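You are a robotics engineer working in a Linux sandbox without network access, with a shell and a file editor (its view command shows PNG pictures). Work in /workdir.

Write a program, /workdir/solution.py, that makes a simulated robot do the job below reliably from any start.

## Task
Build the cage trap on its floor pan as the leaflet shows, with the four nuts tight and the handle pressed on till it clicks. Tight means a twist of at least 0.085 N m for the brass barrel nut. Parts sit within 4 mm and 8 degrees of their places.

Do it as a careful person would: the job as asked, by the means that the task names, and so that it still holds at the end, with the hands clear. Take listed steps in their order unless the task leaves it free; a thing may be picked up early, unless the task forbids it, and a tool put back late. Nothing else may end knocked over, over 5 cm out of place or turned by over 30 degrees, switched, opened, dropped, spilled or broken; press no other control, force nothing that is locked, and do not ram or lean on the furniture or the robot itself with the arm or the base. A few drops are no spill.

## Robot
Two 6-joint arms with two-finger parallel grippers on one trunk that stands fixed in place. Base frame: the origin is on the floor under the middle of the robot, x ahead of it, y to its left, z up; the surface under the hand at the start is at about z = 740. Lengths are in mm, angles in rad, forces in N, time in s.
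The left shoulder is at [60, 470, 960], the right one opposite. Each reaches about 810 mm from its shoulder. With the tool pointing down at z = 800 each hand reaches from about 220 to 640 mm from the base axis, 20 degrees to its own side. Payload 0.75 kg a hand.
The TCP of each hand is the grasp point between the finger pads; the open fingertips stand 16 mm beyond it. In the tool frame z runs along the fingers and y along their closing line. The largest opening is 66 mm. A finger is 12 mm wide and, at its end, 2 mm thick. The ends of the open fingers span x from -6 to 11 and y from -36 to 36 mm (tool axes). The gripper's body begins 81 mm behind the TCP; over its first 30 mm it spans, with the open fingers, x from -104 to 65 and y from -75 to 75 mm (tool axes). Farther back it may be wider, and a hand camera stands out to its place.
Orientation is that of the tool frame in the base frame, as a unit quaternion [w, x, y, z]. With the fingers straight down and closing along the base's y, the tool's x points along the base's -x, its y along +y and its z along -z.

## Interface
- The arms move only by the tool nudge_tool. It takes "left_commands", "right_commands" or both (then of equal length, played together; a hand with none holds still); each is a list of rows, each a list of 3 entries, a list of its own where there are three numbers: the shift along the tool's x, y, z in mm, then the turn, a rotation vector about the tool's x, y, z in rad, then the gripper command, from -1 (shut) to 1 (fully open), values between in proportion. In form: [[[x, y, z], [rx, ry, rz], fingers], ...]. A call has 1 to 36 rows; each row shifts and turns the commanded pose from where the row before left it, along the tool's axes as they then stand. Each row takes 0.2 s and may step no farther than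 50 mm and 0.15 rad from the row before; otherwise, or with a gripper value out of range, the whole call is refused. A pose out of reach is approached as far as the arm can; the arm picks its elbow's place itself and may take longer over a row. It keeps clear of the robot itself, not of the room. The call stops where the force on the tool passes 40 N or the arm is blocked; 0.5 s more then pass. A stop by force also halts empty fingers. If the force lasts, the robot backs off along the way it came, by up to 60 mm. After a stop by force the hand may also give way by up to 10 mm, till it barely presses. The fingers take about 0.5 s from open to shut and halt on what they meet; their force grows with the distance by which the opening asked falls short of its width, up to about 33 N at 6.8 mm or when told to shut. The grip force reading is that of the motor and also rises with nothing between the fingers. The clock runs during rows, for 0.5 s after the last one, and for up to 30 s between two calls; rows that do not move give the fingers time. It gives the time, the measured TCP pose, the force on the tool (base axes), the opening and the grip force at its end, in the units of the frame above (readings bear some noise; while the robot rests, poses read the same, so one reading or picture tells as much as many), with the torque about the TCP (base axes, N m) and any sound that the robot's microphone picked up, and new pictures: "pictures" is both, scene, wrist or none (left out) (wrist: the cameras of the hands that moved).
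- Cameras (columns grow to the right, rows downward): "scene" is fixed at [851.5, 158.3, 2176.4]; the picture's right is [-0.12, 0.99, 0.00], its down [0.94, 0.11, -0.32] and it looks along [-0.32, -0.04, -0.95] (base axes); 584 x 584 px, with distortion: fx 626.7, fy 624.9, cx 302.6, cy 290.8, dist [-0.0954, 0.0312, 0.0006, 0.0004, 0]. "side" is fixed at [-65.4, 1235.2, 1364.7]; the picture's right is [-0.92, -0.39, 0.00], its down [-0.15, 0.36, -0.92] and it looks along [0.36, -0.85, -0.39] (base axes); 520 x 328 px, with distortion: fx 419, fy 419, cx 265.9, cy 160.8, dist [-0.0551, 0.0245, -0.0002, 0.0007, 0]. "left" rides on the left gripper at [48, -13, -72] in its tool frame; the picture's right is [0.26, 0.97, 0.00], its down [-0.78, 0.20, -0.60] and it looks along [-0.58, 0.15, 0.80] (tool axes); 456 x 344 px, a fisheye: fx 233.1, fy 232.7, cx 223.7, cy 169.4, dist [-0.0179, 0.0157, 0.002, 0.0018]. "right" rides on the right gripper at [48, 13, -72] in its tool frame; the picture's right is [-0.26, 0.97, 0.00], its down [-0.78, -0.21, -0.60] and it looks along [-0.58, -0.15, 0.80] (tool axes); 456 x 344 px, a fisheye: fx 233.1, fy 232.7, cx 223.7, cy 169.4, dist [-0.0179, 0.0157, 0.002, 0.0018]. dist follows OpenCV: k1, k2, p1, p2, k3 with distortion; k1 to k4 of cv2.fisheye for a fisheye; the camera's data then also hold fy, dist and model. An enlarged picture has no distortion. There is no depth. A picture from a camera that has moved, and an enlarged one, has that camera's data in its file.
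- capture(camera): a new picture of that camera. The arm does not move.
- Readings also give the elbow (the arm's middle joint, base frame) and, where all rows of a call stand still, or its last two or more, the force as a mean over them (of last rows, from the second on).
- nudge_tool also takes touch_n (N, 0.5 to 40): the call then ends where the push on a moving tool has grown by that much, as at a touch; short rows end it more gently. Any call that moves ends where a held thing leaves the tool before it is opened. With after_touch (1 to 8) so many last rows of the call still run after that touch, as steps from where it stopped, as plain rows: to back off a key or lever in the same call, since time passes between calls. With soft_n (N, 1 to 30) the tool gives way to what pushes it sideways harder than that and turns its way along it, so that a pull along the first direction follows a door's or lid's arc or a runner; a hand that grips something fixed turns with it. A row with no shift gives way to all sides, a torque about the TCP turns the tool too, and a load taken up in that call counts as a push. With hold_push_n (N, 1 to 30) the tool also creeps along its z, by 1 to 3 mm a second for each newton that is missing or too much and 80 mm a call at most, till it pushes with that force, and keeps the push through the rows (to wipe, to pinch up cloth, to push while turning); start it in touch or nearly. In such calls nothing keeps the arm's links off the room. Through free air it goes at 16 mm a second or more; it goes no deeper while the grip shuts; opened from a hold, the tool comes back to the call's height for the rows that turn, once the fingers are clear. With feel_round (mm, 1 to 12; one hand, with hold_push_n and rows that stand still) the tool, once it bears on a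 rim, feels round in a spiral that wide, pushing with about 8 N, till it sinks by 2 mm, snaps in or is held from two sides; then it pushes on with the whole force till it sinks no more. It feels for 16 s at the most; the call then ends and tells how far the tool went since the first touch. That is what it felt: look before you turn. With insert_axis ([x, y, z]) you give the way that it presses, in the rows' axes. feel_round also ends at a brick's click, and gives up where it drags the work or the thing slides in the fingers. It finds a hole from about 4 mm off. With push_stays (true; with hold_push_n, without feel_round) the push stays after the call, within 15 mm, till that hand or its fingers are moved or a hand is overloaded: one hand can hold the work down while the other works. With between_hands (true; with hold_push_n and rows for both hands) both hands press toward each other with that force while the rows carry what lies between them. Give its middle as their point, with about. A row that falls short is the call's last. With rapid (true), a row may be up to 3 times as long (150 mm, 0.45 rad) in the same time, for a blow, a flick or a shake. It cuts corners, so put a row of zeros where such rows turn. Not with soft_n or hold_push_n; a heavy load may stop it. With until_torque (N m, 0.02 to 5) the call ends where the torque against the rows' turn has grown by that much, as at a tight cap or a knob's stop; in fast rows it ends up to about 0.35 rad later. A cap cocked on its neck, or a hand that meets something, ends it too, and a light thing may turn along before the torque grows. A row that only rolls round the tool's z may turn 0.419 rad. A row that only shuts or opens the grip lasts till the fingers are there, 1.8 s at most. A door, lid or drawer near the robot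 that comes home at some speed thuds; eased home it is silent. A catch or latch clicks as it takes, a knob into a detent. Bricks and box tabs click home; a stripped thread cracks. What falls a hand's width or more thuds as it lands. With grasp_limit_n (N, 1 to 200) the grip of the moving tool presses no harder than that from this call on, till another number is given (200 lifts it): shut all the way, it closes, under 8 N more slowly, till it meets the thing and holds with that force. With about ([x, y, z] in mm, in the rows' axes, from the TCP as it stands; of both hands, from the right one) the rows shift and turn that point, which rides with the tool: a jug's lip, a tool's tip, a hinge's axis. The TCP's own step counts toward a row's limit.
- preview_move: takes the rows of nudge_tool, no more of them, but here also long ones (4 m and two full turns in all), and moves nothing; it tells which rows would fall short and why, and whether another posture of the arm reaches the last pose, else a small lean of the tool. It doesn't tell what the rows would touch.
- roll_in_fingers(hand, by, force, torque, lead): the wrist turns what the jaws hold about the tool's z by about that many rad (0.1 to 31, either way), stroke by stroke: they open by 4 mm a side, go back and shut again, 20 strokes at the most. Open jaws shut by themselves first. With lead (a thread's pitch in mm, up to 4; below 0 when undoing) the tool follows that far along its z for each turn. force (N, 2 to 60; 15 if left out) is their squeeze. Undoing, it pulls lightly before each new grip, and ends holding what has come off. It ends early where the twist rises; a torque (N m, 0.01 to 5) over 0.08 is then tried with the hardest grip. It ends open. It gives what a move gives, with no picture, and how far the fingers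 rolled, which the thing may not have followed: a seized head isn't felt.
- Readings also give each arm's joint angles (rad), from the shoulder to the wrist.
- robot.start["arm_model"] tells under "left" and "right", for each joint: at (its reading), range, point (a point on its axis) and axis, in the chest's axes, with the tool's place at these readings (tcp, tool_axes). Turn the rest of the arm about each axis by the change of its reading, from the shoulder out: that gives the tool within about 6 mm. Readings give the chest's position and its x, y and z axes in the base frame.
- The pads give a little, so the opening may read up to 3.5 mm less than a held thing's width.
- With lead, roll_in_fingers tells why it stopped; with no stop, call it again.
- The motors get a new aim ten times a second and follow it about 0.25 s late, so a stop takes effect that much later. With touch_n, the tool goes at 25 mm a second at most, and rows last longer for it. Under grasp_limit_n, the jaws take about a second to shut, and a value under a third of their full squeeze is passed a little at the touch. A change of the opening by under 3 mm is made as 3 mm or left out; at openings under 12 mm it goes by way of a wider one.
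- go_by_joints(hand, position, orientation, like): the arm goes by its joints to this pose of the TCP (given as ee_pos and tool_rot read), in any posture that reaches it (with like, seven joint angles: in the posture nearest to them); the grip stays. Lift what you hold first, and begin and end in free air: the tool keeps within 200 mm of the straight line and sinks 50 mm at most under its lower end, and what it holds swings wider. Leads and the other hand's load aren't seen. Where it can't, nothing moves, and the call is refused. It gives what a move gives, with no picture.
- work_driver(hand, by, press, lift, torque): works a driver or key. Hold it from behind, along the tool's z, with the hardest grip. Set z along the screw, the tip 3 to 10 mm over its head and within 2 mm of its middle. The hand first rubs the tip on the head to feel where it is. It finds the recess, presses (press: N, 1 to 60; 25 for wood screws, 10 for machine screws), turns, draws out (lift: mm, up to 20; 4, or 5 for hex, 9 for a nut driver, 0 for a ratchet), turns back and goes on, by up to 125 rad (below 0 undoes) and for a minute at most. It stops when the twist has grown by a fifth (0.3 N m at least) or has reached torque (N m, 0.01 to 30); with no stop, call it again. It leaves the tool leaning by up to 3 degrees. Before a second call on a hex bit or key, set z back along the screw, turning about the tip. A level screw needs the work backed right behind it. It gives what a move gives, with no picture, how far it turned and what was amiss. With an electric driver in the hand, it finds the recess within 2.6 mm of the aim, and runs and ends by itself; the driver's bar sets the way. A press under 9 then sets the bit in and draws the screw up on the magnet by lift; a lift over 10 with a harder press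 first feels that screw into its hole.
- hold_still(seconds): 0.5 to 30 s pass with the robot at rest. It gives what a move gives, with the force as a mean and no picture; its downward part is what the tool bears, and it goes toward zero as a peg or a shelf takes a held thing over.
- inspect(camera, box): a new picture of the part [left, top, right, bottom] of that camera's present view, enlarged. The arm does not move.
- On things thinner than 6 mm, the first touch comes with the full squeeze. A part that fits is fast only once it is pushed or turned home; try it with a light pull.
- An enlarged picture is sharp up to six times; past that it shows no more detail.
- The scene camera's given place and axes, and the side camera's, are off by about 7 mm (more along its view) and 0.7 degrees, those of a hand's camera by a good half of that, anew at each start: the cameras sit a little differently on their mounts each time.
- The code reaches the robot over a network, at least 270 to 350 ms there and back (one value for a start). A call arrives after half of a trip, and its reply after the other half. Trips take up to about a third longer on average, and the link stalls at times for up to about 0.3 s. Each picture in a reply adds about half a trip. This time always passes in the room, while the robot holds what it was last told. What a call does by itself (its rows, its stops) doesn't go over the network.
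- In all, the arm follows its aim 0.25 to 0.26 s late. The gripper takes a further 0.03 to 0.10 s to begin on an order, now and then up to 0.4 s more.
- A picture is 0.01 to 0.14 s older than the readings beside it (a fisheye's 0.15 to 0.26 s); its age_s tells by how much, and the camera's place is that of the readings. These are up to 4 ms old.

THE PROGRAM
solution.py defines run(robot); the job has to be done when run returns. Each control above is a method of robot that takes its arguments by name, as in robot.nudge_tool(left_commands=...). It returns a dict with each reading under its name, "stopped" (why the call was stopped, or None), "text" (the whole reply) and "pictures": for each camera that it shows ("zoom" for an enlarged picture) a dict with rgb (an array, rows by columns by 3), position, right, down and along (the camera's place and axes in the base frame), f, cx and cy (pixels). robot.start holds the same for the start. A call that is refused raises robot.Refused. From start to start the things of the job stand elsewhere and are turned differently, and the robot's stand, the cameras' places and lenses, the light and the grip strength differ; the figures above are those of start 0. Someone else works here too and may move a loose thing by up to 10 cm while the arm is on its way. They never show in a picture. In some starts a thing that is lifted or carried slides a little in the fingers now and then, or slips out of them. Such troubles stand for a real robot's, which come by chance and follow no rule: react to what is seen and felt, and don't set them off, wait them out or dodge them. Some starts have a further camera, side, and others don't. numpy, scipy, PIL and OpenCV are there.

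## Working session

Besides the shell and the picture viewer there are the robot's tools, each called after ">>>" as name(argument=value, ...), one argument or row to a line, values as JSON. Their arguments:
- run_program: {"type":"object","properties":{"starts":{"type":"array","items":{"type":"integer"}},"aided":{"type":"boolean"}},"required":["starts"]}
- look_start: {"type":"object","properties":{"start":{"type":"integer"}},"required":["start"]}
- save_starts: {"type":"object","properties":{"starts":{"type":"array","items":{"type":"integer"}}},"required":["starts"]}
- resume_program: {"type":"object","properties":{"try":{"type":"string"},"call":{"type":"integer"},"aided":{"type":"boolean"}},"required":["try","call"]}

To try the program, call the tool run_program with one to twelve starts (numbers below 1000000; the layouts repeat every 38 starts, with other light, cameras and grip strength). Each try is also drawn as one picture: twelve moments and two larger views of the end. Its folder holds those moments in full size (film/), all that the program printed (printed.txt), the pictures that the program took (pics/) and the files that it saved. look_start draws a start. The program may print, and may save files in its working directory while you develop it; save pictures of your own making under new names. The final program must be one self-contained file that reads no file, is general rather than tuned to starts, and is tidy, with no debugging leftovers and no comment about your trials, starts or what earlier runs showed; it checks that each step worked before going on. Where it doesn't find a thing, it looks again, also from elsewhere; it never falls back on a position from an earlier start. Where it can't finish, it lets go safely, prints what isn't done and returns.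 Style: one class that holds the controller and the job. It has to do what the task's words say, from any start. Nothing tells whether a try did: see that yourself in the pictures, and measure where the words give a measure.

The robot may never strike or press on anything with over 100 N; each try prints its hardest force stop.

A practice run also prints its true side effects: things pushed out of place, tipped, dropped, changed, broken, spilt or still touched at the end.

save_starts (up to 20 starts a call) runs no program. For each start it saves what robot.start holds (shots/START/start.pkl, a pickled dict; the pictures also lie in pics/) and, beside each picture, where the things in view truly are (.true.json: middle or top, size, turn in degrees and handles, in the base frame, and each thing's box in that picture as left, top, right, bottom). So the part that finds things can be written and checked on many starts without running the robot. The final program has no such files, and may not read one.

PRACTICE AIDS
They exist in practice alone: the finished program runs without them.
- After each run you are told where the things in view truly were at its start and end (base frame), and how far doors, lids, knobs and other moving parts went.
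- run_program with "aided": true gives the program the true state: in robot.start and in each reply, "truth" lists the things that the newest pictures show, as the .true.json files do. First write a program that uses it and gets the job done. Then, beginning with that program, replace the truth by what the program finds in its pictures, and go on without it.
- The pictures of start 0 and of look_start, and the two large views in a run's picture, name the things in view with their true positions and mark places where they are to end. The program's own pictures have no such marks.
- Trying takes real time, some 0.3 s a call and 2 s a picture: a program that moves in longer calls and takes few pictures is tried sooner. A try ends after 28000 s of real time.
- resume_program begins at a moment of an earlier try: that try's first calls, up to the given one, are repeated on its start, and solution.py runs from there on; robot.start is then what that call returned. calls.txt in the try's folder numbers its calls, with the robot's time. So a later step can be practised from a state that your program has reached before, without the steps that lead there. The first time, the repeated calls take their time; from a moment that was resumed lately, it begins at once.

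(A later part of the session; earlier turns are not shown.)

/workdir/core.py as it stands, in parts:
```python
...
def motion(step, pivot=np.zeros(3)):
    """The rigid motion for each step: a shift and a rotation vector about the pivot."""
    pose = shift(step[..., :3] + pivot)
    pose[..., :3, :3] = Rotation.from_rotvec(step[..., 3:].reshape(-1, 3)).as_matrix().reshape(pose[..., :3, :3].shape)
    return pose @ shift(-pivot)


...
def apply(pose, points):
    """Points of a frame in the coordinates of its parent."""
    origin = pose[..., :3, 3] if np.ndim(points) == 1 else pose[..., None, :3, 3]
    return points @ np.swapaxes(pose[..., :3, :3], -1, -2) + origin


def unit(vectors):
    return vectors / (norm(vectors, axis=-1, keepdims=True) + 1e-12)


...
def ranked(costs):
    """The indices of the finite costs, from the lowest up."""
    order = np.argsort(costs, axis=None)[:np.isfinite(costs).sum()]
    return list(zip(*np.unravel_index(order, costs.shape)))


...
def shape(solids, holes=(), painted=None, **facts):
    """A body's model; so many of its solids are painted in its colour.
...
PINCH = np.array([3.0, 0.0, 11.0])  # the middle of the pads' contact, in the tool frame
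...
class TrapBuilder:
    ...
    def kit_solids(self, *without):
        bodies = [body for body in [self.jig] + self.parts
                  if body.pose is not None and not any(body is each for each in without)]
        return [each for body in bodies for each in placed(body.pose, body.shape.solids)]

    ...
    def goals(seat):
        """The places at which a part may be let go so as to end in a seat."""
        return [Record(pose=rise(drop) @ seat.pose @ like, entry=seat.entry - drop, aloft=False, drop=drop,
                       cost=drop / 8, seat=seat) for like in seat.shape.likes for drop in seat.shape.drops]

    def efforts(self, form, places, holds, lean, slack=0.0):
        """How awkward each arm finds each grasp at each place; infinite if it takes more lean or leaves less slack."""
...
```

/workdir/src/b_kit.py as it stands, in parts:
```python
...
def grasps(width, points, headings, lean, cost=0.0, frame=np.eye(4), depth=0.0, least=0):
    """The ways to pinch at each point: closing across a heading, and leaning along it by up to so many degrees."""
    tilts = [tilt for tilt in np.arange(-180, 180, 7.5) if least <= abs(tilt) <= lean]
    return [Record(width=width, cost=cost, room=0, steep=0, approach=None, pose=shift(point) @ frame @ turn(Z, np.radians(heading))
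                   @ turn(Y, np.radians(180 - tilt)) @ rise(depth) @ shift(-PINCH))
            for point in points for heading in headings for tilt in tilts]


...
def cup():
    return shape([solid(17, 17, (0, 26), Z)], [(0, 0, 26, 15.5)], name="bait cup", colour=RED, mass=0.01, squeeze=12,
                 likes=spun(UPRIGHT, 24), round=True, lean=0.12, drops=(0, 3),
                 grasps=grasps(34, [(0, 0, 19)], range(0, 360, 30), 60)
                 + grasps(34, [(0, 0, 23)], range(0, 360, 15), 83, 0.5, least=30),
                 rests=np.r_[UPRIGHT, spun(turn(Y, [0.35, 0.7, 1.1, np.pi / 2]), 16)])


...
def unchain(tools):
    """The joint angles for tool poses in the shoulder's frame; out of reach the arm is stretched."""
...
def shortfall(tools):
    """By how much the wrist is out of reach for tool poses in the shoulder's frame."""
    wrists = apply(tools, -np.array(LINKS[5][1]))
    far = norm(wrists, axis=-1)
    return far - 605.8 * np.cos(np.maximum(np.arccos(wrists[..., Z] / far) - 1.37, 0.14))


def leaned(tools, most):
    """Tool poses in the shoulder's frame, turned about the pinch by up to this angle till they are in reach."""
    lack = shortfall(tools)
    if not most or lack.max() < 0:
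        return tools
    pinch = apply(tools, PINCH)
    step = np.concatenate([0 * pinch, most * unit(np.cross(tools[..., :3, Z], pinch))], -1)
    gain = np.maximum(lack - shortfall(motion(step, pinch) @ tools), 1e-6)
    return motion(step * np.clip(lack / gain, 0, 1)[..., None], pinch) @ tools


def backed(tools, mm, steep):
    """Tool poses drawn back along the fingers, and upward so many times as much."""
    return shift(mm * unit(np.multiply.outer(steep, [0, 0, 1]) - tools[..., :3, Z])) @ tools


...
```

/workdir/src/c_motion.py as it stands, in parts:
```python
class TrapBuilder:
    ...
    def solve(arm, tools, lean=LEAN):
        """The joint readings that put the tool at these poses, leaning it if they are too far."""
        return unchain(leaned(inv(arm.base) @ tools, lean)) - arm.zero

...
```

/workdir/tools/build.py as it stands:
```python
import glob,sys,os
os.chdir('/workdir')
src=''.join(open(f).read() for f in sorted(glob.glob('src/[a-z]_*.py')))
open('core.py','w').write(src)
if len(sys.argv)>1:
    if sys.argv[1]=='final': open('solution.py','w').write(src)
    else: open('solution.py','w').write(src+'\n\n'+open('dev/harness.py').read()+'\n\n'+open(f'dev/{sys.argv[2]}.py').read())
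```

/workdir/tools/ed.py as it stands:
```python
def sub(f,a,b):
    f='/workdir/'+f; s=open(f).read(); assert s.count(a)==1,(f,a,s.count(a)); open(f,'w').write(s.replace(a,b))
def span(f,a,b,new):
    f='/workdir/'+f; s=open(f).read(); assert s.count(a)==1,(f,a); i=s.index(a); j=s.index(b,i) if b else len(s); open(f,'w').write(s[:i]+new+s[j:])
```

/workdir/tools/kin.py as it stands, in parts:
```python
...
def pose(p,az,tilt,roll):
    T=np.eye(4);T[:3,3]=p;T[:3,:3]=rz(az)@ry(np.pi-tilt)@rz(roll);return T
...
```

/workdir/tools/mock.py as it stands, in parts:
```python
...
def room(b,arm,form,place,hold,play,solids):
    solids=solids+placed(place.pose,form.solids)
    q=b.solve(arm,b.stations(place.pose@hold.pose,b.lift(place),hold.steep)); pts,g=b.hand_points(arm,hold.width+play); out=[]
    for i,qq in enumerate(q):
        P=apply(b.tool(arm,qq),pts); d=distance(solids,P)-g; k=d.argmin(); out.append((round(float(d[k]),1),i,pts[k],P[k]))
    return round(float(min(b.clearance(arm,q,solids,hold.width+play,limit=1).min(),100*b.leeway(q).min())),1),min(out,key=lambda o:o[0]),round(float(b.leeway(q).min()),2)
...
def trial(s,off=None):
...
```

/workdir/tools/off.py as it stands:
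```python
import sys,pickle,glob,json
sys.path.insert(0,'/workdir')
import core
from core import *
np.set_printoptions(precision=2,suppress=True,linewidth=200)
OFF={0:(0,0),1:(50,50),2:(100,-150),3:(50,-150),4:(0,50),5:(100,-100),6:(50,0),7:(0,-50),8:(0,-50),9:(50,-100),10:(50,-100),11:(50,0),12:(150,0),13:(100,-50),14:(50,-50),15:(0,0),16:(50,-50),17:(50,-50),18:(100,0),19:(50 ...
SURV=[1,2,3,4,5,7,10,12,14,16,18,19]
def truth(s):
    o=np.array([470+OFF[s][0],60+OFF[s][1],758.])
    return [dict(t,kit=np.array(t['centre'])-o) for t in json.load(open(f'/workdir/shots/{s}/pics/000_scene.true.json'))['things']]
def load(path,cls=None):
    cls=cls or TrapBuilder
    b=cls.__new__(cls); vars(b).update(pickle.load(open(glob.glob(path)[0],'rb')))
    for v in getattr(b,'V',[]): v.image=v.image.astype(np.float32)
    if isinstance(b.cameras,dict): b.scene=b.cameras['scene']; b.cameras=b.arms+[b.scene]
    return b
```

```bash
cd /workdir/tools; cat > t_cup.py <<'E'
from mock import *
import mock
class B2(B):
    def assemble(self):
        b=self; s=b.seats[0]; p=b.parts[0]; p.pose=s.pose; s.part=p; s.done=True
        seat=b.seats[1]; form=seat.shape; solids=b.kit_solids()+b.scenery; goals=b.goals(seat)[:2]
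        for lean in (0.12,0.2,0.3):
            e=b.efforts(form,goals,form.grasps,lean)
            rs=[(room(b,b.arms[a],form,goals[k],form.grasps[g],10,solids),int(a),int(k),(goals[k].pose@form.grasps[g].pose)[:3,2],apply(form.grasps[g].pose,PINCH)) for a,k,g in ranked(e)]
            print(lean,len(rs))
            for r in sorted(rs,key=lambda r:-r[0][0])[:4]: print('     ',r)
        sys.exit()
mock.B=B2
v=[int(x) for x in sys.argv[1].split(',')]; trial(v[0],v[1:] or None)
E
OMP_NUM_THREADS=1 python3 t_cup.py 132,105,-50 | cut -c1-250
```

```text
0.12 340
      ((-4.2, (-1.6, 2, array([-39.,  15., -88.]), array([-58.65, 113.24, 111.87])), 0.28), 0, 0, array([ 0.84, -0.22, -0.5 ]), array([ 0.,  0., 23.]))
      ((-4.2, (-1.6, 2, array([-39.,  15., -88.]), array([-58.65, 113.24, 114.87])), 0.28), 0, 1, array([ 0.84, -0.22, -0.5 ]), array([ 0.,  0., 23.]))
      ((-5.8, (-4.2, 2, array([-12.21,  39.21, -44.  ]), array([-53.61, 108.23,  64.1 ])), 0.13), 0, 1, array([ 0.89,  0.24, -0.38]), array([ 0.,  0., 23.]))
      ((-5.8, (-4.4, 2, array([ -0.36,  47.06, -33.  ]), array([-51.58, 108.51,  53.26])), 0.03), 0, 1, array([ 0.69,  0.4 , -0.61]), array([ 0.,  0., 19.]))
0.2 419
      ((1.0, (2.5, 3, array([ 28.,  15., -88.]), array([-40.6 , 108.53, 121.93])), 0.04), 0, 1, array([ 0.,  0., -1.]), array([ 0.,  0., 19.]))
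      ((0.8, (1.2, 2, array([  28. ,   15. , -100.5]), array([-42.39, 109.85, 125.49])), 0.03), 0, 0, array([ 0.,  0., -1.]), array([ 0.,  0., 19.]))
      ((-3.8, (2.1, 2, array([ 15.26, -38.12, -14.  ]), array([ 8.18, 35.58, 31.56])), -0.04), 1, 1, array([ 0.5 ,  0.5 , -0.71]), array([ 0.,  0., 23.]))
      ((-4.2, (-1.6, 2, array([-39.,  15., -88.]), array([-58.65, 113.24, 111.87])), 0.28), 0, 0, array([ 0.84, -0.22, -0.5 ]), array([ 0.,  0., 23.]))
0.3 486
      ((1.0, (2.5, 3, array([ 28.,  15., -88.]), array([-40.6 , 108.53, 121.93])), 0.04), 0, 1, array([ 0.,  0., -1.]), array([ 0.,  0., 19.]))
      ((0.8, (1.2, 2, array([  28. ,   15. , -100.5]), array([-42.39, 109.85, 125.49])), 0.03), 0, 0, array([ 0.,  0., -1.]), array([ 0.,  0., 19.]))
      ((-4.2, (-1.6, 2, array([-39.,  15., -88.]), array([-58.65, 113.24, 111.87])), 0.28), 0, 0, array([ 0.84, -0.22, -0.5 ]), array([ 0.,  0., 23.]))
      ((-4.2, (-1.6, 2, array([-39.,  15., -88.]), array([-58.65, 113.24, 114.87])), 0.28), 0, 1, array([ 0.84, -0.22, -0.5 ]), array([ 0.,  0., 23.]))
```

```bash
cd /workdir; python3 - <<'E'
import sys; sys.path.insert(0,'tools')
from ed import *
span('src/b_kit.py','def leaned(','def backed(','''def leaned(tools, most, point):
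    """Tool poses in the shoulder's frame, turned about one of their points by up to this angle till they are in reach."""
    lack = shortfall(tools)
    if not most or lack.max() < 0:
        return tools
    pivots = apply(tools, point)
    step = np.concatenate([0 * pivots, most * unit(np.cross(tools[..., :3, Z], pivots))], -1)
    gain = np.maximum(lack - shortfall(motion(step, pivots) @ tools), 1e-6)
    return motion(step * np.clip(lack / gain, 0, 1)[..., None], pivots) @ tools


''')
sub('src/c_motion.py','''        return unchain(leaned(inv(arm.base) @ tools, lean)) - arm.zero''','''        point = arm.grip[:3, 3] if arm.held and arm.held.shape.lean else PINCH
        return unchain(leaned(inv(arm.base) @ tools, lean, point)) - arm.zero''')
sub('src/b_kit.py','round=True, lean=0.12','round=True, lean=0.2')
E
cat tools/ed.py; grep -n "leaned(" src/*.py tools/*.py dev/*.py; python3 tools/build.py; cd tools; OMP_NUM_THREADS=1 timeout -s INT 300 python3 -u mock.py 132,150,-50 2>&1 | cut -c1-600; cat ../dev/harness.py ../dev/job.py
```

```text
def sub(f,a,b):
    f='/workdir/'+f; s=open(f).read(); assert s.count(a)==1,(f,a,s.count(a)); open(f,'w').write(s.replace(a,b))
def span(f,a,b,new):
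    f='/workdir/'+f; s=open(f).read(); assert s.count(a)==1,(f,a); i=s.index(a); j=s.index(b,i) if b else len(s); open(f,'w').write(s[:i]+new+s[j:])
src/b_kit.py:262:def leaned(tools, most, point):
src/c_motion.py:85:        return unchain(leaned(inv(arm.base) @ tools, lean, point)) - arm.zero
132 (150, -50) OK sim 1143 calls 505 pics 162 cpu 56 plan 29 route 6  |trea L3 DRAW45 |cup Rdown L |guar L |post Rdown Rdown[nut] L,  Rdown R,  Rdown L,  R |pane L25,  L |pane L |roof Rair L |nut L (l1.9/45),  R (r1.6/45),  L (l4.4/0),  R (r2.1/8) |hand Rdown L3.0 |leve R |shut Lair R
import os, pickle, time, traceback, sys
np.set_printoptions(precision=2, suppress=True, linewidth=200)
START = int(os.getcwd().rsplit('start', 1)[1].split('_')[0]) if 'start' in os.getcwd() else -1


class Proxy:
    def __init__(self, robot):
        self._r = robot; self.start = robot.start; self.Refused = robot.Refused; self.n = 0; self.t = 0; self.truth = robot.start.get('truth')
        self.f = open('replies.txt', 'w')

    def __getattr__(self, k):
        def call(**kw):
            r = getattr(self._r, k)(**kw); self.n += 1; self.t = r.get('t', self.t)
            if r.get('truth'): self.truth = r['truth']
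            extra = [l for l in r['text'].split('\n') if l and not l.startswith(('left_', 'right_', 't:', 'chest', 'truth'))]
            self.f.write(f"{self.n} {k} t={self.t} {' | '.join(extra)[:600]}\n"); self.f.flush()
            if k != 'inspect' and (r['stopped'] or r.get('heard')): log('SOUND', r['stopped'], r.get('heard'))
            return r
        return call


OBS = open('obs.pkl', 'wb'); MOV = open('mov.pkl', 'wb'); LOG = open('log.txt', 'w'); T0 = time.time(); PX = None
def log(*a):
    print(f"[{PX.n if PX else 0} t{PX.t if PX else 0:.0f} w{time.time()-T0:.0f}]", *[round(float(x), 2) if isinstance(x, (float, np.floating)) else x for x in a], file=LOG, flush=True)


class Dev(TrapBuilder):
    shot = 0

    def __init__(self, robot):
        global PX
        PX = Proxy(robot)
        super().__init__(PX)

    def draw(self, views, form, pose, solids, tag, before=None):
        ims = []
        state = self.random.bit_generator.state
        for v in views:
            im = np.ascontiguousarray(v.image[:, :, ::-1].astype(np.uint8))
            if form is not None:
                for p, col in ((before, (255, 255, 0)), (pose, (0, 0, 255))):
                    if p is not None:
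                        for u, w in self.outline(v, form, p, solids).pixels: cv2.circle(im, (int(u * 16), int(w * 16)), 10, col, -1, cv2.LINE_AA, 4)
            cv2.putText(im, f'{PX.n} {tag} {v.camera.name}', (3, 12), 0, .45, (0, 255, 255), 1)
            ims.append(cv2.resize(im, (456 * im.shape[1] // im.shape[0], 456), interpolation=cv2.INTER_AREA))
        self.random.bit_generator.state = state
        os.makedirs('dbg', exist_ok=True); Dev.shot += 1
        if ims: cv2.imwrite(f'dbg/{PX.n:04d}_{Dev.shot:03d}_{tag.split()[0]}.jpg', np.hstack(ims), [1, 88])

    def register(self, views):
        p0 = views[0].pose; ok = super().register(views); f = self.lastfit
        log('register', views[0].camera.name, ok, 'match', f.match, f.count, 'step', f.step * [1, 1, 1, 1e3, 1e3, 1e3], 'moved', between(p0, views[0].pose) * [1, 1, 1, 1e3, 1e3, 1e3])
        self.draw(views, self.jig.shape, np.eye(4), self.kit_solids(self.jig), 'reg %.2f' % f.match)
        return ok

    def save(self, tag):
        d = {k: v for k, v in vars(self).items() if k not in ('robot', 'lastfit', 'fitlog', 'lastviews')}
        d['reply'] = {k: v for k, v in self.reply.items() if k != 'pictures'}
        os.makedirs('state', exist_ok=True); pickle.dump(d, open(f'state/{PX.n:04d}_{tag}.pkl', 'wb')); log('saved', tag)

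    def load(self, path):
        vars(self).update(pickle.load(open(path, 'rb')))
        forms = {f.name: f for f, _, _ in leaflet()}
        for p in self.parts + self.seats: p.shape = forms[p.shape.name]
        for s, new in zip(self.seats, [s for _, _, seats in leaflet() for s in seats]): vars(s).update(vars(new))
        self.jig.shape = jig(); self.note(self.robot.start)

    def true(self, part):
        """True centre (kit frame) of the nearest like thing."""
        if not PX.truth: return None
        if not hasattr(self, 'origin'):
            o = shift([60, 470, 960])[:3, 3] - self.arms[0].base[:3, 3]
            self.origin = np.r_[np.round((o[:2] - [470, 60]) / 50) * 50 + [470, 60], 758]
        c = [np.array(t.get('centre', t.get('top'))) - self.origin for t in PX.truth if part.shape.name.split()[-1] in t['name']]
        m = apply(part.pose, part.shape.middle)
        return min(c, key=lambda v: norm(v - m)) if c else None

    def force(self, arm):
        return np.array(self.reply[arm.name + '_ft_force']), np.array(self.reply[arm.name + '_wrist_torque'])

    def pictures(self, *a, **k):
        self.lastviews = super().pictures(*a, **k); return self.lastviews

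    fitlog = []

    def align(self, *a, **k):
        self.lastfit = super().align(*a, **k); self.fitlog = self.fitlog[-3:] + [self.lastfit]; return self.lastfit

    def observe(self, part, cameras, *a):
        p0 = part.pose; ok = super().observe(part, cameras, *a); who = sys._getframe(1).f_code.co_name; ms = ' '.join('%.2f' % f.match for f in self.fitlog)
        log('observe', who, part.shape.name, ok, 'match', ms, self.lastfit.count, 'step', (between(p0 @ shift(part.shape.middle), part.pose @ shift(part.shape.middle)) * MM).round(1),
            'at', apply(part.pose, part.shape.middle).round(1), 'true', self.true(part))
        self.draw(self.lastviews, part.shape, part.pose, self.kit_solids(part), f'{who} {part.shape.name} {ms}')
        views = [varied(v, image=cv2.imencode('.jpg', v.image.astype(np.uint8), [1, 96])[1], maps={}, camera=v.camera.name) for v in self.lastviews]
        pickle.dump(dict(n=PX.n, who=who, name=part.shape.name, before=p0, after=part.pose, ok=ok, args=a, views=views, solids=self.kit_solids(part), true=self.true(part)), OBS); OBS.flush()
        return ok

    def survey(self):
        super().survey()
        for p in self.parts:
            if not p.home: log('  part', p.shape.name, None if p.pose is None else (p.pose[:3, 3], p.pose[:3, 2]))

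    def next_move(self, seat):
        t = time.process_time(); m = super().next_move(seat)
        log('PLAN', m.part.shape.name, m.arm.name, 'pinch', apply(m.hold.pose, PINCH), 'z', (m.part.pose @ m.hold.pose)[:3, 2], '->', 'air' if m.place.aloft else '', m.place.pose[:3, 3],
            (m.place.pose @ m.hold.pose)[:3, 2], 'q', self.solve(m.arm, m.place.pose @ m.hold.pose), 'drop', m.place.drop, 'cost', m.cost, 'room', m.hold.room, 'cpu', time.process_time() - t)
        return m

    def follow(self, arm, postures, *a, **k):
        q0, c0 = arm.joints, arm.command; super().follow(arm, postures, *a, **k)
        pickle.dump(dict(n=PX.n, arm=arm.name, q0=q0, c0=c0, postures=postures, q=arm.joints, c=arm.command, k=k, mass=arm.held.shape.mass if arm.held else 0, x=arm.miss.copy(), who=sys._getframe(1).f_code.co_name), MOV); MOV.flush()
        who = '<'.join(f.name for f in traceback.extract_stack()[-2:-6:-1] if f.name not in ('advance', 'assemble', 'carry', 'run', 'build'))
        P = shift(PINCH); miss = between(self.tool(arm, postures[-1]) @ P, self.tool(arm) @ P) * MM
        log('   ', arm.name[0], who, len(postures), 'at', apply(self.tool(arm), PINCH).round(1), 'miss', miss.round(1), 'F', *self.force(arm), 'o', arm.opening,
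            *(('part', arm.held.pose[:3, 3].round(1)) if arm.held else ()))

    def shut(self, arm, *a, **k):
        try: super().shut(arm, *a, **k)
        finally: log('shut', arm.name, a, arm.opening, self.reply[arm.name + '_finger_force'], 'F', *self.force(arm))

    def recover(self, *a):
        log('RECOVER', traceback.format_exc().split('\n')[-2]); super().recover(*a)

    def advance(self, seat):
        if time.time() - T0 > 5400 or sum(s.failures for s in self.seats) > 16: raise ValueError('dev limit')
        if not seat.moves and not seat.failures: log('=====', seat.shape.name, seat.pose[:3, 3])
        super().advance(seat)
        if seat.done: self.save(seat.shape.name.split()[-1])


MM = np.array([1, 1, 1, 1e3, 1e3, 1e3])
def run(robot):
    b = Dev(robot)
    try:
        b.build()
    except Exception:
        log(traceback.format_exc()); print(traceback.format_exc()[-300:])
    log('END')
```

```bash
cd /workdir; python3 tools/build.py dev job
```

```text
(no output)
```

>>> run_program(
  starts=[12,14,13,19],
  aided=true,
)

```text
start 12: the program ran to its end; ended at 2369 s after 1091 calls; force stops 0; side effects: none; picture: runs/023_start12/film.png
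truly, at the start (base frame, mm): yellow treadle middle [475.0, 182.0, 778.0], turned -90.0 degrees; orange bait cup middle [424.0, 1.0, 771.0], turned 42.0 degrees; grooved corner post middle [538.0, -143.0, 810.0], turned -90.0 degrees; grooved corner post middle [538.0, -205.0, 810.0], turned -90.0 degrees; grooved corner post middle [538.0, -267.0, 810.0], turned -90.0 degrees; grooved corner post middle [538.0, -329.0, 810.0], turned -90.0 degrees; long green side panel middle [705.0, 360.0, 808.0], turned -90.0 degrees; long green side panel middle [640.0, 360.0, 808.0], turned -90.0 degrees; green end panel middle [515.0, 445.0, 808.0], turned 0.0 degrees; low grey bait guard middle [515.0, 375.0, 789.0], turned 0.0 degrees; red drop shutter middle [515.0, 302.0, 825.0], turned 0.0 degrees; trap roof middle [665.0, -240.0, 786.0], turned -90.0 degrees; blue trigger lever middle [486.0, -45.0, 766.0], turned -126.0 degrees; brass barrel nut middle [444.0, -365.0, 766.0], turned 127.0 degrees; brass barrel nut middle [572.0, -276.0, 766.0], turned 59.0 degrees; brass barrel nut middle [499.0, -232.0, 766.0], turned 107.0 degrees
truly, at the end (base frame, mm): yellow treadle middle [580.0, 52.0, 773.0], turned -91.0 degrees; orange bait cup middle [580.0, 140.0, 774.0], turned -1.0 degrees; grooved corner post middle [528.0, -48.0, 813.0], turned 0.0 degrees; grooved corner post middle [532.0, 166.0, 813.0], turned -90.0 degrees; grooved corner post middle [631.0, 165.0, 813.0], turned 179.0 degrees; grooved corner post middle [627.0, -49.0, 813.0], turned 88.0 degrees; long green side panel middle [528.0, 60.0, 815.0], turned -91.0 degrees; long green side panel middle [632.0, 58.0, 815.0], turned -91.0 degrees; green end panel middle [582.0, 169.0, 815.0],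 turned 179.0 degrees; low grey bait guard middle [580.0, 110.0, 792.0], turned 179.0 degrees; red drop shutter middle [577.0, -51.0, 832.0], turned -1.0 degrees; trap roof middle [579.0, 59.0, 882.0], turned -91.0 degrees; blue trigger lever middle [577.0, -16.0, 877.0], turned -92.0 degrees; brass barrel nut middle [529.0, 169.0, 877.0], turned 40.0 degrees; brass barrel nut middle [525.0, -51.0, 877.0], turned 97.0 degrees; brass barrel nut middle [629.0, -53.0, 877.0], turned 138.0 degrees
Trying again, since the bait cup does not sit as it should.
Trying again, since the lever has shifted.
Trying again, since the roof has missed its way in.

start 14: the program ran to its end; ended at 1829 s after 877 calls; force stops 0; side effects: none; picture: runs/023_start14/film.png
truly, at the start (base frame, mm): yellow treadle middle [375.0, 132.0, 778.0], turned -90.0 degrees; orange bait cup middle [357.0, -171.0, 771.0], turned 93.0 degrees; grooved corner post middle [438.0, -193.0, 810.0], turned -90.0 degrees; grooved corner post middle [438.0, -255.0, 810.0], turned -90.0 degrees; grooved corner post middle [438.0, -317.0, 810.0], turned -90.0 degrees; grooved corner post middle [438.0, -379.0, 810.0], turned -90.0 degrees; long green side panel middle [605.0, 310.0, 808.0], turned -90.0 degrees; long green side panel middle [540.0, 310.0, 808.0], turned -90.0 degrees; green end panel middle [415.0, 395.0, 808.0], turned 0.0 degrees; low grey bait guard middle [415.0, 325.0, 789.0], turned 0.0 degrees; red drop shutter middle [415.0, 252.0, 825.0], turned 0.0 degrees; trap roof middle [565.0, -290.0, 786.0], turned -90.0 degrees; blue trigger lever middle [627.0, 106.0, 766.0], turned 131.0 degrees; brass barrel nut middle [553.0, -142.0, 766.0], turned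 -62.0 degrees; brass barrel nut middle [396.0, -325.0, 766.0], turned 105.0 degrees; brass barrel nut middle [354.0, -395.0, 766.0], turned -168.0 degrees
truly, at the end (base frame, mm): yellow treadle middle [521.0, 3.0, 773.0], turned -90.0 degrees; orange bait cup middle [521.0, 93.0, 774.0], turned 143.0 degrees; grooved corner post middle [570.0, 117.0, 813.0], turned -179.0 degrees; grooved corner post middle [472.0, -97.0, 813.0], turned -1.0 degrees; grooved corner post middle [472.0, 117.0, 813.0], turned -90.0 degrees; grooved corner post middle [570.0, -96.0, 813.0], turned 90.0 degrees; long green side panel middle [469.0, 9.0, 815.0], turned -90.0 degrees; long green side panel middle [573.0, 10.0, 815.0], turned -90.0 degrees; green end panel middle [520.0, 120.0, 815.0], turned -180.0 degrees; low grey bait guard middle [520.0, 62.0, 792.0], turned -180.0 degrees; red drop shutter middle [521.0, -99.0, 832.0], turned 1.0 degrees; trap roof middle [520.0, 10.0, 882.0], turned -90.0 degrees; blue trigger lever middle [520.0, -65.0, 877.0], turned -91.0 degrees; brass barrel nut middle [469.0, -100.0, 877.0], turned -101.0 degrees; brass barrel nut middle [572.0, 120.0, 877.0], turned -171.0 degrees; brass barrel nut middle [468.0, 120.0, 877.0], turned 133.0 degrees
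Trying again, since the bait cup is not where it was.
Trying again, since the lever has shifted.
Trying again, since the right arm was stopped: stopped in row 6 (right hand): the held thing left the tool; the commanded pose is now the measured one.
Trying again, since the right arm was stopped: stopped in row 7 (right hand): the held thing left the tool; the commanded pose is now the measured one.

start 13: the program ran to its end; ended at 2264 s after 985 calls; force stops 0; side effects: none; picture: runs/023_start13/film.png
truly, at the start (base frame, mm): yellow treadle middle [425.0, 132.0, 778.0], turned -90.0 degrees; orange bait cup middle [374.0, -134.0, 771.0], turned 84.0 degrees; grooved corner post middle [488.0, -193.0, 810.0], turned -90.0 degrees; grooved corner post middle [488.0, -255.0, 810.0], turned -90.0 degrees; grooved corner post middle [488.0, -317.0, 810.0], turned -90.0 degrees; grooved corner post middle [488.0, -379.0, 810.0], turned -90.0 degrees; long green side panel middle [655.0, 310.0, 808.0], turned -90.0 degrees; long green side panel middle [590.0, 310.0, 808.0], turned -90.0 degrees; green end panel middle [465.0, 395.0, 808.0], turned 0.0 degrees; low grey bait guard middle [465.0, 325.0, 789.0], turned 0.0 degrees; red drop shutter middle [465.0, 252.0, 825.0], turned 0.0 degrees; trap roof middle [615.0, -290.0, 786.0], turned -90.0 degrees; blue trigger lever middle [430.0, -27.0, 766.0], turned 88.0 degrees; brass barrel nut middle [512.0, -151.0, 766.0], turned -177.0 degrees; brass barrel nut middle [480.0, -411.0, 766.0], turned -110.0 degrees; brass barrel nut middle [449.0, -325.0, 766.0], turned -78.0 degrees
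truly, at the end (base frame, mm): yellow treadle middle [571.0, 2.0, 773.0], turned -91.0 degrees; orange bait cup middle [571.0, 92.0, 774.0], turned -50.0 degrees; grooved corner post middle [621.0, 116.0, 813.0], turned 179.0 degrees; grooved corner post middle [523.0, 118.0, 813.0], turned -91.0 degrees; grooved corner post middle [619.0, -98.0, 813.0], turned 91.0 degrees; grooved corner post middle [520.0, -97.0, 813.0], turned 0.0 degrees; long green side panel middle [518.0, 11.0, 815.0], turned -91.0 degrees; long green side panel middle [622.0, 10.0, 815.0], turned -91.0 degrees; green end panel middle [572.0, 121.0, 815.0], turned 179.0 degrees; low grey bait guard middle [572.0, 62.0, 792.0], turned 179.0 degrees; red drop shutter middle [570.0, -100.0, 832.0], turned -180.0 degrees; trap roof middle [571.0, 10.0, 882.0], turned -91.0 degrees; blue trigger lever middle [569.0, -65.0, 877.0], turned -93.0 degrees; brass barrel nut middle [622.0, -101.0, 877.0], turned -156.0 degrees; brass barrel nut middle [624.0, 119.0, 877.0], turned -35.0 degrees; brass barrel nut middle [520.0, 120.0, 877.0], turned -136.0 degrees
Trying again, since the right hand shut to 0.0 mm instead of 34 mm.
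Trying again, since the bait cup is not where it was.

start 19: the program ran to its end; ended at 1687 s after 815 calls; force stops 0; side effects: none; picture: runs/023_start19/film.png
truly, at the start (base frame, mm): yellow treadle middle [375.0, 33.0, 778.0], turned -90.0 degrees; orange bait cup middle [374.0, -305.0, 771.0], turned 166.0 degrees; grooved corner post middle [438.0, -293.0, 810.0], turned -90.0 degrees; grooved corner post middle [438.0, -355.0, 810.0], turned -90.0 degrees; grooved corner post middle [438.0, -417.0, 810.0], turned -90.0 degrees; grooved corner post middle [438.0, -479.0, 810.0], turned -90.0 degrees; long green side panel middle [605.0, 210.0, 808.0], turned -90.0 degrees; long green side panel middle [540.0, 210.0, 808.0], turned -90.0 degrees; green end panel middle [415.0, 295.0, 808.0], turned 0.0 degrees; low grey bait guard middle [415.0, 225.0, 789.0], turned 0.0 degrees; red drop shutter middle [415.0, 152.0, 825.0], turned 0.0 degrees; trap roof middle [565.0, -390.0, 786.0], turned -90.0 degrees; blue trigger lever middle [307.0, -58.0, 748.0], turned 82.0 degrees; brass barrel nut middle [310.0, -413.0, 746.0], turned 104.0 degrees; brass barrel nut middle [395.0, -384.0, 766.0], turned -172.0 degrees; brass barrel nut middle [479.0, -351.0, 766.0], turned -61.0 degrees
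truly, at the end (base frame, mm): yellow treadle middle [519.0, -97.0, 773.0], turned -91.0 degrees; orange bait cup middle [520.0, -6.0, 774.0], turned -77.0 degrees; grooved corner post middle [569.0, 18.0, 813.0], turned 178.0 degrees; grooved corner post middle [569.0, -196.0, 813.0], turned 90.0 degrees; grooved corner post middle [471.0, 18.0, 813.0], turned -90.0 degrees; grooved corner post middle [471.0, -197.0, 813.0], turned -1.0 degrees; long green side panel middle [469.0, -90.0, 815.0], turned -90.0 degrees; long green side panel middle [572.0, -89.0, 815.0], turned -90.0 degrees; green end panel middle [520.0, 22.0, 815.0], turned 180.0 degrees; low grey bait guard middle [520.0, -37.0, 792.0], turned 0.0 degrees; red drop shutter middle [520.0, -200.0, 832.0], turned 180.0 degrees; trap roof middle [519.0, -89.0, 882.0], turned -90.0 degrees; blue trigger lever middle [519.0, -164.0, 877.0], turned -89.0 degrees; brass barrel nut middle [572.0, 21.0, 877.0], turned 110.0 degrees; brass barrel nut middle [468.0, -199.0, 877.0], turned 57.0 degrees; brass barrel nut middle [572.0, -199.0, 877.0], turned 29.0 degrees
```

View /workdir/runs/023_start12/film.png

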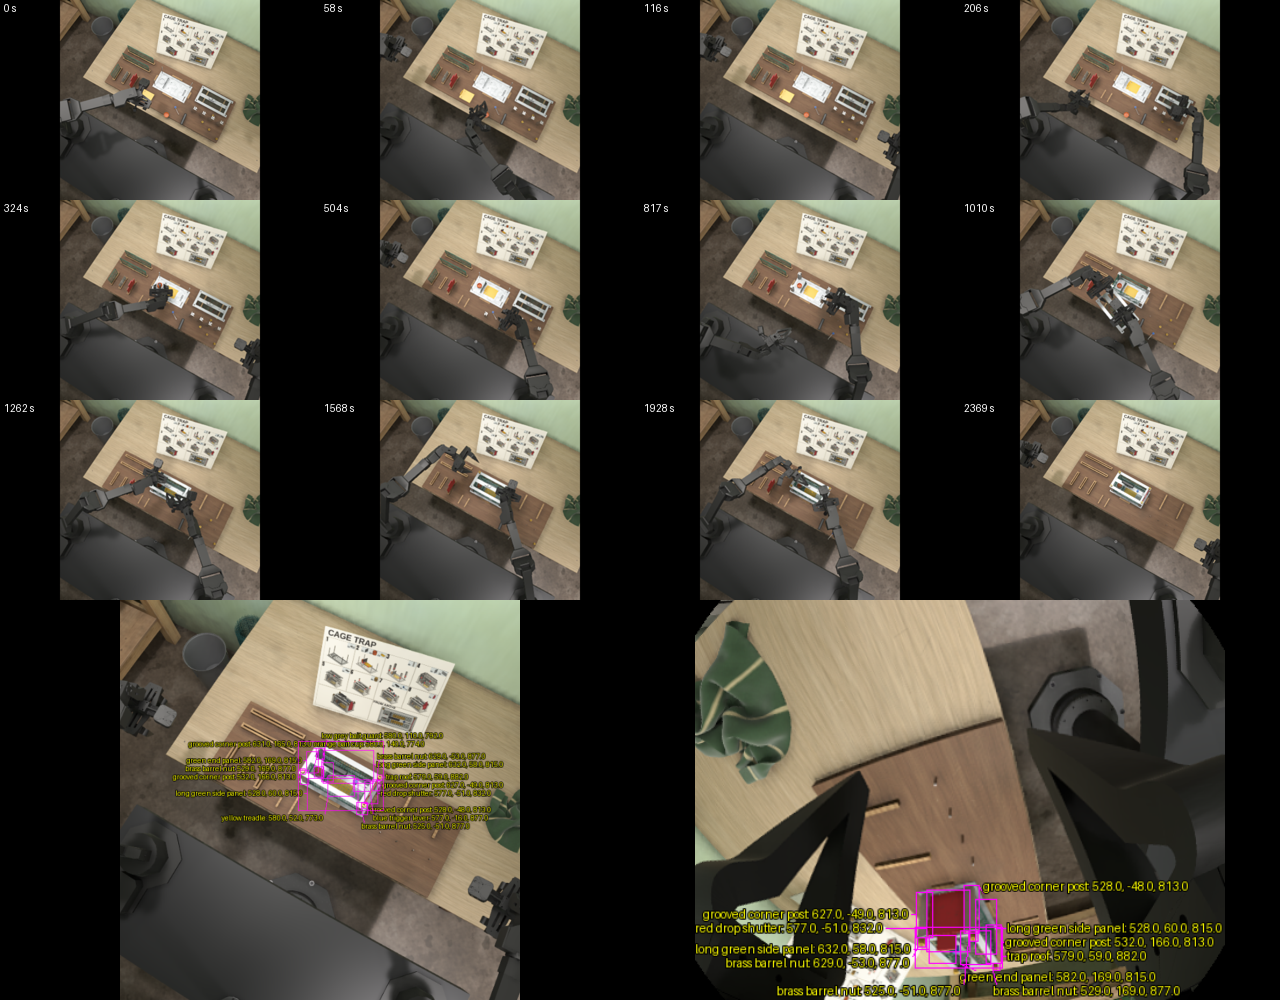

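```bash
cd /workdir; for s in 12 14 13 19; do echo "--- $s"; grep "RECOVER R\|=====\|SOUND\|END" runs/023_start$s/log.txt | sed 's/ \[ *[-0-9].*\]$//' | cut -c1-110 | awk '{printf "%s; ", $0} END {print ""}' | sed 's/===== //g; s/ w[0-9]*\]/]/g'; done; cat tools/lg.sh
```

```text
--- 12
[80 t141] treadle; [103 t181] bait cup; [174 t304] RECOVER RuntimeError: the bait cup does not sit as it should; [221 t392] bait guard; [249 t443] corner post; [270 t499] RECOVER RuntimeError: the lever has shifted; [322 t601] corner post; [373 t698] corner post; [422 t784] corner post; [455 t842] long panel; [482 t890] long panel; [510 t938] end panel; [536 t983] roof; [568 t1041] RECOVER RuntimeError: the roof has missed its way in; [583 t1057] nut; [692 t1378] nut; [786 t1708] nut; [872 t1903] nut; [953 t2139] handle; [991 t2213] SOUND None snap; [996 t2216] lever; [1032 t2275] shutter; [1091 t2369] END; 
--- 14
[88 t155] treadle; [110 t192] bait cup; [115 t202] RECOVER RuntimeError: the bait cup is not where it was; [150 t256] bait guard; [173 t298] corner post; [180 t318] RECOVER RuntimeError: the lever has shifted; [254 t463] corner post; [282 t510] corner post; [311 t564] corner post; [343 t618] long panel; [370 t668] long panel; [398 t718] end panel; [424 t759] roof; [447 t801] nut; [528 t1060] nut; [580 t1221] SOUND stopped in row 6 (right hand): the held thing left the tool; the commanded pose is now; [581 t1222] RECOVER RuntimeError: the right arm was stopped: stopped in row 6 (right hand): the held thi; [600 t1289] SOUND stopped in row 7 (right hand): the held thing left the tool; the commanded pose is now; [601 t1290] RECOVER RuntimeError: the right arm was stopped: stopped in row 7 (right hand): the held thi; [621 t1315] nut; [677 t1458] nut; [730 t1584] handle; [763 t1648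] SOUND None snap; [768 t1652] lever; [813 t1728] shutter; [877 t1829] END; 
--- 13
[76 t133] treadle; [100 t174] bait cup; [109 t216] RECOVER RuntimeError: the right hand shut to 0.0 mm instead of 34 mm; [116 t241] RECOVER RuntimeError: the bait cup is not where it was; [178 t382] bait guard; [200 t425] corner post; [269 t577] corner post; [307 t647] corner post; [356 t740] corner post; [393 t803] long panel; [422 t853] long panel; [449 t905] end panel; [474 t946] roof; [507 t1010] nut; [613 t1372] nut; [684 t1620] nut; [745 t1768] nut; [825 t1977] handle; [869 t2062] SOUND None snap; [874 t2066] lever; [918 t2147] shutter; [985 t2263] END; 
--- 19
[76 t123] treadle; [98 t164] bait cup; [125 t215] bait guard; [147 t253] corner post; [196 t345] corner post; [225 t393] corner post; [258 t450] corner post; [287 t496] long panel; [326 t562] long panel; [360 t622] end panel; [386 t666] roof; [410 t708] nut; [511 t1011] nut; [565 t1140] nut; [643 t1364] nut; [695 t1492] handle; [717 t1530] SOUND None snap; [722 t1534] lever; [752 t1589] shutter; [815 t1687] END; 
#!/bin/bash
# lg.sh RUN FROM TO [m]  : log lines between calls; m = with motion lines
awk -v a=$2 -v b=$3 '{n=substr($1,2)+0} n>=a&&n<=b' /workdir/runs/$1/log.txt | { [ -z "$4" ] && grep -v "]     " || cat; } | sed 's/  */ /g; s/\[ /[/g; s/ \]/]/g; s/ w[0-9]*\]/]/; s/\. / /g; s/\.\]/]/g' | cut -c1-${W:-210}
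```

```bash
cd /workdir; W=170 tools/lg.sh 023_start12 112 176 m | grep -v "traverse" | cut -c1-200
```

```text
[112 t219] r draw_board 1 at [-86 -264.9 17.6] miss [2 0.1 -0 1.1 -3.7 -3.7] F [3.8 2 -3.3] [0.11 0.01 0.03] o 19.2
[113 t220] l draw_board 1 at [-151.8 244.9 11.5] miss [2.5 -0.1 0.3 -0.7 -3.8 -1.8] F [9.6 -4.6 -8.4] [0.15 0.24 0.22] o 18.3
[114 t221] l draw_board 1 at [-152.4 245 11.6] miss [5 0 0.5 0.3 -5.9 -2.9] F [12.8 -6 -10.7] [0.19 0.04 0.17] o 18.3
[115 t222] l draw_board 1 at [-154.2 244.9 12.1] miss [6.2 -0.1 1 -0.4 -8.1 -2.6] F [15.7 -7.5 -11.4] [0.14 0.04 0.17] o 18.3
[116 t223] r draw_board 1 at [-87.7 -265.2 18.7] miss [3.3 -0.2 1.1 1.9 -6 -4.8] F [7.8 3.6 -4.4] [0.05 -0.02 -0.04] o 19.2
[117 t224] r draw_board 1 at [-88.3 -265.7 19.5] miss [5.6 -0.8 1.9 3.9 -8.4 -8.6] F [12.4 6.1 -5.4] [0.01 -0.05 -0.1] o 19.2
[118 t225] r draw_board 1 at [-90.4 -266.1 20.4] miss [6.5 -1.1 2.8 5.6 -11 -7.8] F [13.5 7.4 -7.4] [-0.03 -0.12 -0.13] o 19.2
[119 t226] l draw_board 1 at [-157.5 245 12.7] miss [5.9 0.1 1.6 -0.1 -8 -2.9] F [12.7 -5.8 -9.3] [0.12 0.18 0.09] o 18.3
[120 t227] l draw_board 1 at [-159.8 245 12.8] miss [6.6 0 1.7 -0.2 -9.3 -2.2] F [14.1 -6.2 -9.6] [0.16 0.04 0.15] o 18.3
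[121 t228] r draw_board 1 at [-93.8 -266 21.8] miss [6.1 -1 4.2 6.4 -11.1 -6.1] F [13.2 6.7 -6.1] [-0.02 -0.15 -0.1] o 19.2
[122 t229] r draw_board 1 at [-95.2 -266.2 22.4] miss [7.8 -1.2 4.8 8.9 -14.5 -8.6] F [14.2 7.3 -5] [-0.02 -0.14 -0.08] o 19.2
[123 t230] r draw_board 1 at [-98 -266.1 23.4] miss [8 -1.2 5.8 10.1 -15.5 -8.2] F [15.6 7 -6.6] [0.05 -0.14 -0.09] o 19.2
[124 t231] l draw_board 1 at [-163.9 244.8 13.2] miss [5.4 -0.1 2.1 1.1 -8.3 -3.3] F [9.8 -4.5 -7.3] [0.03 0.01 0.03] o 18.3
[125 t232] l draw_board 1 at [-165.8 244.8 13.2] miss [6.5 -0.1 2.1 0.5 -10.1 -1.4] F [13.2 -6.6 -9.4] [0.03 0.11 0.09] o 18.3
[126 t233] l draw_board 1 at [-168 244.7 13.5] miss [7.4 -0.3 2.4 -0.2 -14.6 -0.4] F [13.8 -4.5 -6.6] [0.24 -0.04 0.13] o 18.3
[127 t234] r draw_board 1 at [-100.6 -266.4 24] miss [8.4 -1.4 6.4 11.4 -16.5 -8.3] F [9.7 4.1 3] [0 -0.18 -0.09] o 19.2
[128 t235] r draw_board 1 at [-102.5 -266.5 24.1] miss [9.5 -1.5 6.5 12.3 -15.4 -8.2] F [12.8 5.4 -4.1] [0.08 -0.15 0.06] o 19.2
[129 t236] r draw_board 1 at [-105 -266.7 24.8] miss [10 -1.7 7.2 12.4 -14.7 -9.6] F [16.6 8.2 -7.1] [0.1 -0.2 -0.04] o 19.2
[130 t237] l draw_board 1 at [-172.6 244.5 14] miss [5.8 -0.5 2.9 -0.8 -13.3 -4.5] F [12.5 -5.5 -8.6] [0.16 0.04 0.12] o 18.3
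[131 t238] l draw_board 1 at [-173.9 244.5 14.1] miss [7.5 -0.4 3 -2 -15.5 -2.2] F [13.7 -5.5 -8] [0.1 0.13 -0.01] o 18.3
[132 t239] r draw_board 1 at [-107.7 -266.8 25.7] miss [10.3 -1.8 8.1 13.6 -24.7 -11.2] F [14.6 6.4 2.1] [0.1 -0.22 -0.05] o 19.2
[133 t240] l draw_board 1 at [-176.1 244.2 14.4] miss [8.3 -0.7 3.3 -2.6 -16.4 -2.5] F [12.4 -5.4 -6.9] [0.1 0.14 0.02] o 18.3
[134 t241] r draw_board 1 at [-111.5 -267 24.6] miss [9.4 -2 7 11.1 -19.3 -10.9] F [15.5 6.9 -1.5] [0.14 -0.19 -0.02] o 19.2
[135 t242] l draw_board 1 at [-179.8 244.1 14.6] miss [7.6 -0.8 3.5 -3 -15.7 -3.4] F [12.8 -5 -7.3] [0.05 0.14 -0.01] o 18.3
[136 t243] r draw_board 1 at [-113.5 -267 24.3] miss [10.5 -2 6.7 9.2 -18.7 -8.8] F [13.4 6 3.6] [0.07 -0.26 -0.03] o 19.2
[137 t244] r draw_board 1 at [-117 -267.1 24.3] miss [9.9 -2.2 6.7 12.1 -17.2 -13.7] F [15.5 6.6 -5.1] [0.11 -0.15 -0.03] o 19.2
[138 t245] l draw_board 1 at [-183.2 244 14.7] miss [7.2 -0.9 3.6 -0.4 -14.9 -5] F [11.4 -3.6 -7.6] [0.04 0.08 -0.1] o 18.0
[139 t246] l draw_board 1 at [-185 243.9 14.7] miss [8.3 -1 3.6 -0.5 -18.4 -4] F [13.1 -5.1 -8.4] [0.11 0.1 -0.02] o 18.3
[140 t247] l draw_board 1 at [-187.7 243.7 15.2] miss [8.7 -1.3 4.1 -2.5 -20.6 -2.3] F [13.5 -5 -7.1] [0.08 0.12 0] o 18.3
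[141 t248] r draw_board 1 at [-120.3 -267.3 24.8] miss [9.6 -2.3 7.2 12 -22.6 -11.6] F [10.9 4.8 3.2] [0 -0.17 -0.12] o 19.2
[142 t249] r draw_board 1 at [-121.7 -267.7 24.3] miss [11.3 -2.7 6.7 11.4 -19.7 -13.8] F [16.1 7.1 2.8] [0.13 -0.27 0] o 19.2
[143 t250] r draw_board 1 at [-125 -267.8 24.5] miss [11 -2.8 6.9 14.8 -19.6 -16.3] F [16.3 8.2 -6.3] [0.11 -0.18 -0.1] o 19.2
[144 t251] l draw_board 1 at [-191.5 243.6 15.7] miss [7.9 -1.3 4.6 -0.8 -21.6 -5] F [10.8 -3.8 -4.8] [0.04 0.08 -0.08] o 18.0
[145 t252] l draw_board 1 at [-193.8 243.5 15.6] miss [8.6 -1.5 4.5 -0.7 -22.2 -2.8] F [13.8 -4.5 -7.4] [0.05 0.09 -0.07] o 18.3
[146 t253] r draw_board 1 at [-127.8 -267.7 24.8] miss [11.2 -2.7 7.2 12.5 -21.3 -11.4] F [11.7 4.2 3.5] [0 -0.18 -0.15] o 19.2
[149 t258] l glide<back_off<draw_board 5 at [-169.8 247.6 61.6] miss [1.2 1.5 -0.2 -5.8 -0.5 -0.6] F [1.5 -1.9 -1.9] [-0.01 -0.08 0.01] o 32.2
[151 t264] r glide<back_off<draw_board 5 at [-117.9 -266.4 61.4] miss [-0.2 -0.3 -1.1 -0.3 2.1 0.9] F [1.7 1.9 -1.5] [0.04 -0.01 0.07] o 33.2
[155 t268] PLAN bait cup left pinch [0 0 19] z [0.07 -0.11 -0.99] -> [0 82 6] [0.13 -0.03 -0.99] q [-0.59 1.14 0.56 0.09 1.33 -0.29] drop 3 cost 2.1 room 0 cpu 1.23
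[157 t274] observe locate bait cup True match 0.73 0.74 0.73 0.79 281 step [2.9 -1.5 -0.6 -3.8 -4.1 -0] at [-193 -60.4 12.6] true [-234 -61 13]
[158 t276] l glide<take 3 at [-194.1 -57.9 44.9] miss [0.7 -0.5 1.5 -3.4 -1 2.3] F [-1.6 2.4 0.5] [0.09 0.02 -0.01] o 53.9
[159 t278] l glide<take 4 at [-193.3 -58.9 18.6] miss [-0.3 1.4 0 -0.3 0.6 4.6] F [-2.7 3.7 1.7] [0.07 0.04 0] o 53.9
[160 t281] shut left (34, 12) 32.5 9.7 F [0.3 1.8 0.8] [0.05 0 -0.04]
[161 t282] l glide 3 at [-191.5 -61.2 30.7] miss [0.6 0.1 -2 0.6 -1.3 -0.6] F [0.2 0 -2.7] [-0.08 -0.06 0.01] o 32.5 part [-192 -60.2 12.5]
[166 t294] observe gauge bait cup True match 0.78 0.78 0.79 0.78 453 step [1.7 -0.4 -0.7 -3.3 -9 -0] at [1.4 83 34.7] true [-40 81 35]
[167 t297] l glide<offer<put 3 at [1.6 81.3 34.3] miss [2.1 -0.7 4 -5.1 -10.6 -1] F [1.1 -0.8 1.7] [0.07 0.03 -0.02] o 32.5 part [2.3 81.2 15.5]
[168 t298] l settle<offer<put 1 at [-1.4 82.7 26.8] miss [-0.9 0.7 -3.6 2.5 4.9 -0.6] F [-5.2 3.6 1.2] [-0.02 -0.09 -0.05] o 32.5 part [-1 82.7 7.9]
[169 t299] l settle<offer<put 1 at [-0.8 82 31.2] miss [-0.3 0 0.9 -2.2 1.5 0.5] F [1.7 1.2 -2.2] [-0.02 -0.04 -0.01] o 32.5 part [-0.3 82 12.4]
[170 t300] l glide<lower<put 2 at [-1 82.8 26] miss [-0.5 0.8 0.8 4.6 4.9 -0.2] F [-2.9 2.7 2.7] [0.06 0.08 0.03] o 32.2 part [-0.6 82.9 7.1]
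[172 t304] l glide<back_off<put 5 at [-6.3 84.3 80.6] miss [0.6 -0.4 3.1 -3 -5.9 -0.1] F [8.3 -4.7 -0.2] [0.01 0.1 -0.01] o 44.0
[174 t304] observe put bait cup True match 0.71 0.71 0.71 0.72 486 step [0.4 0 3.8 51.5 210.4 -0] at [0.4 82 19.8] true [-40 80 19]
[174 t304] RECOVER RuntimeError: the bait cup does not sit as it should
```

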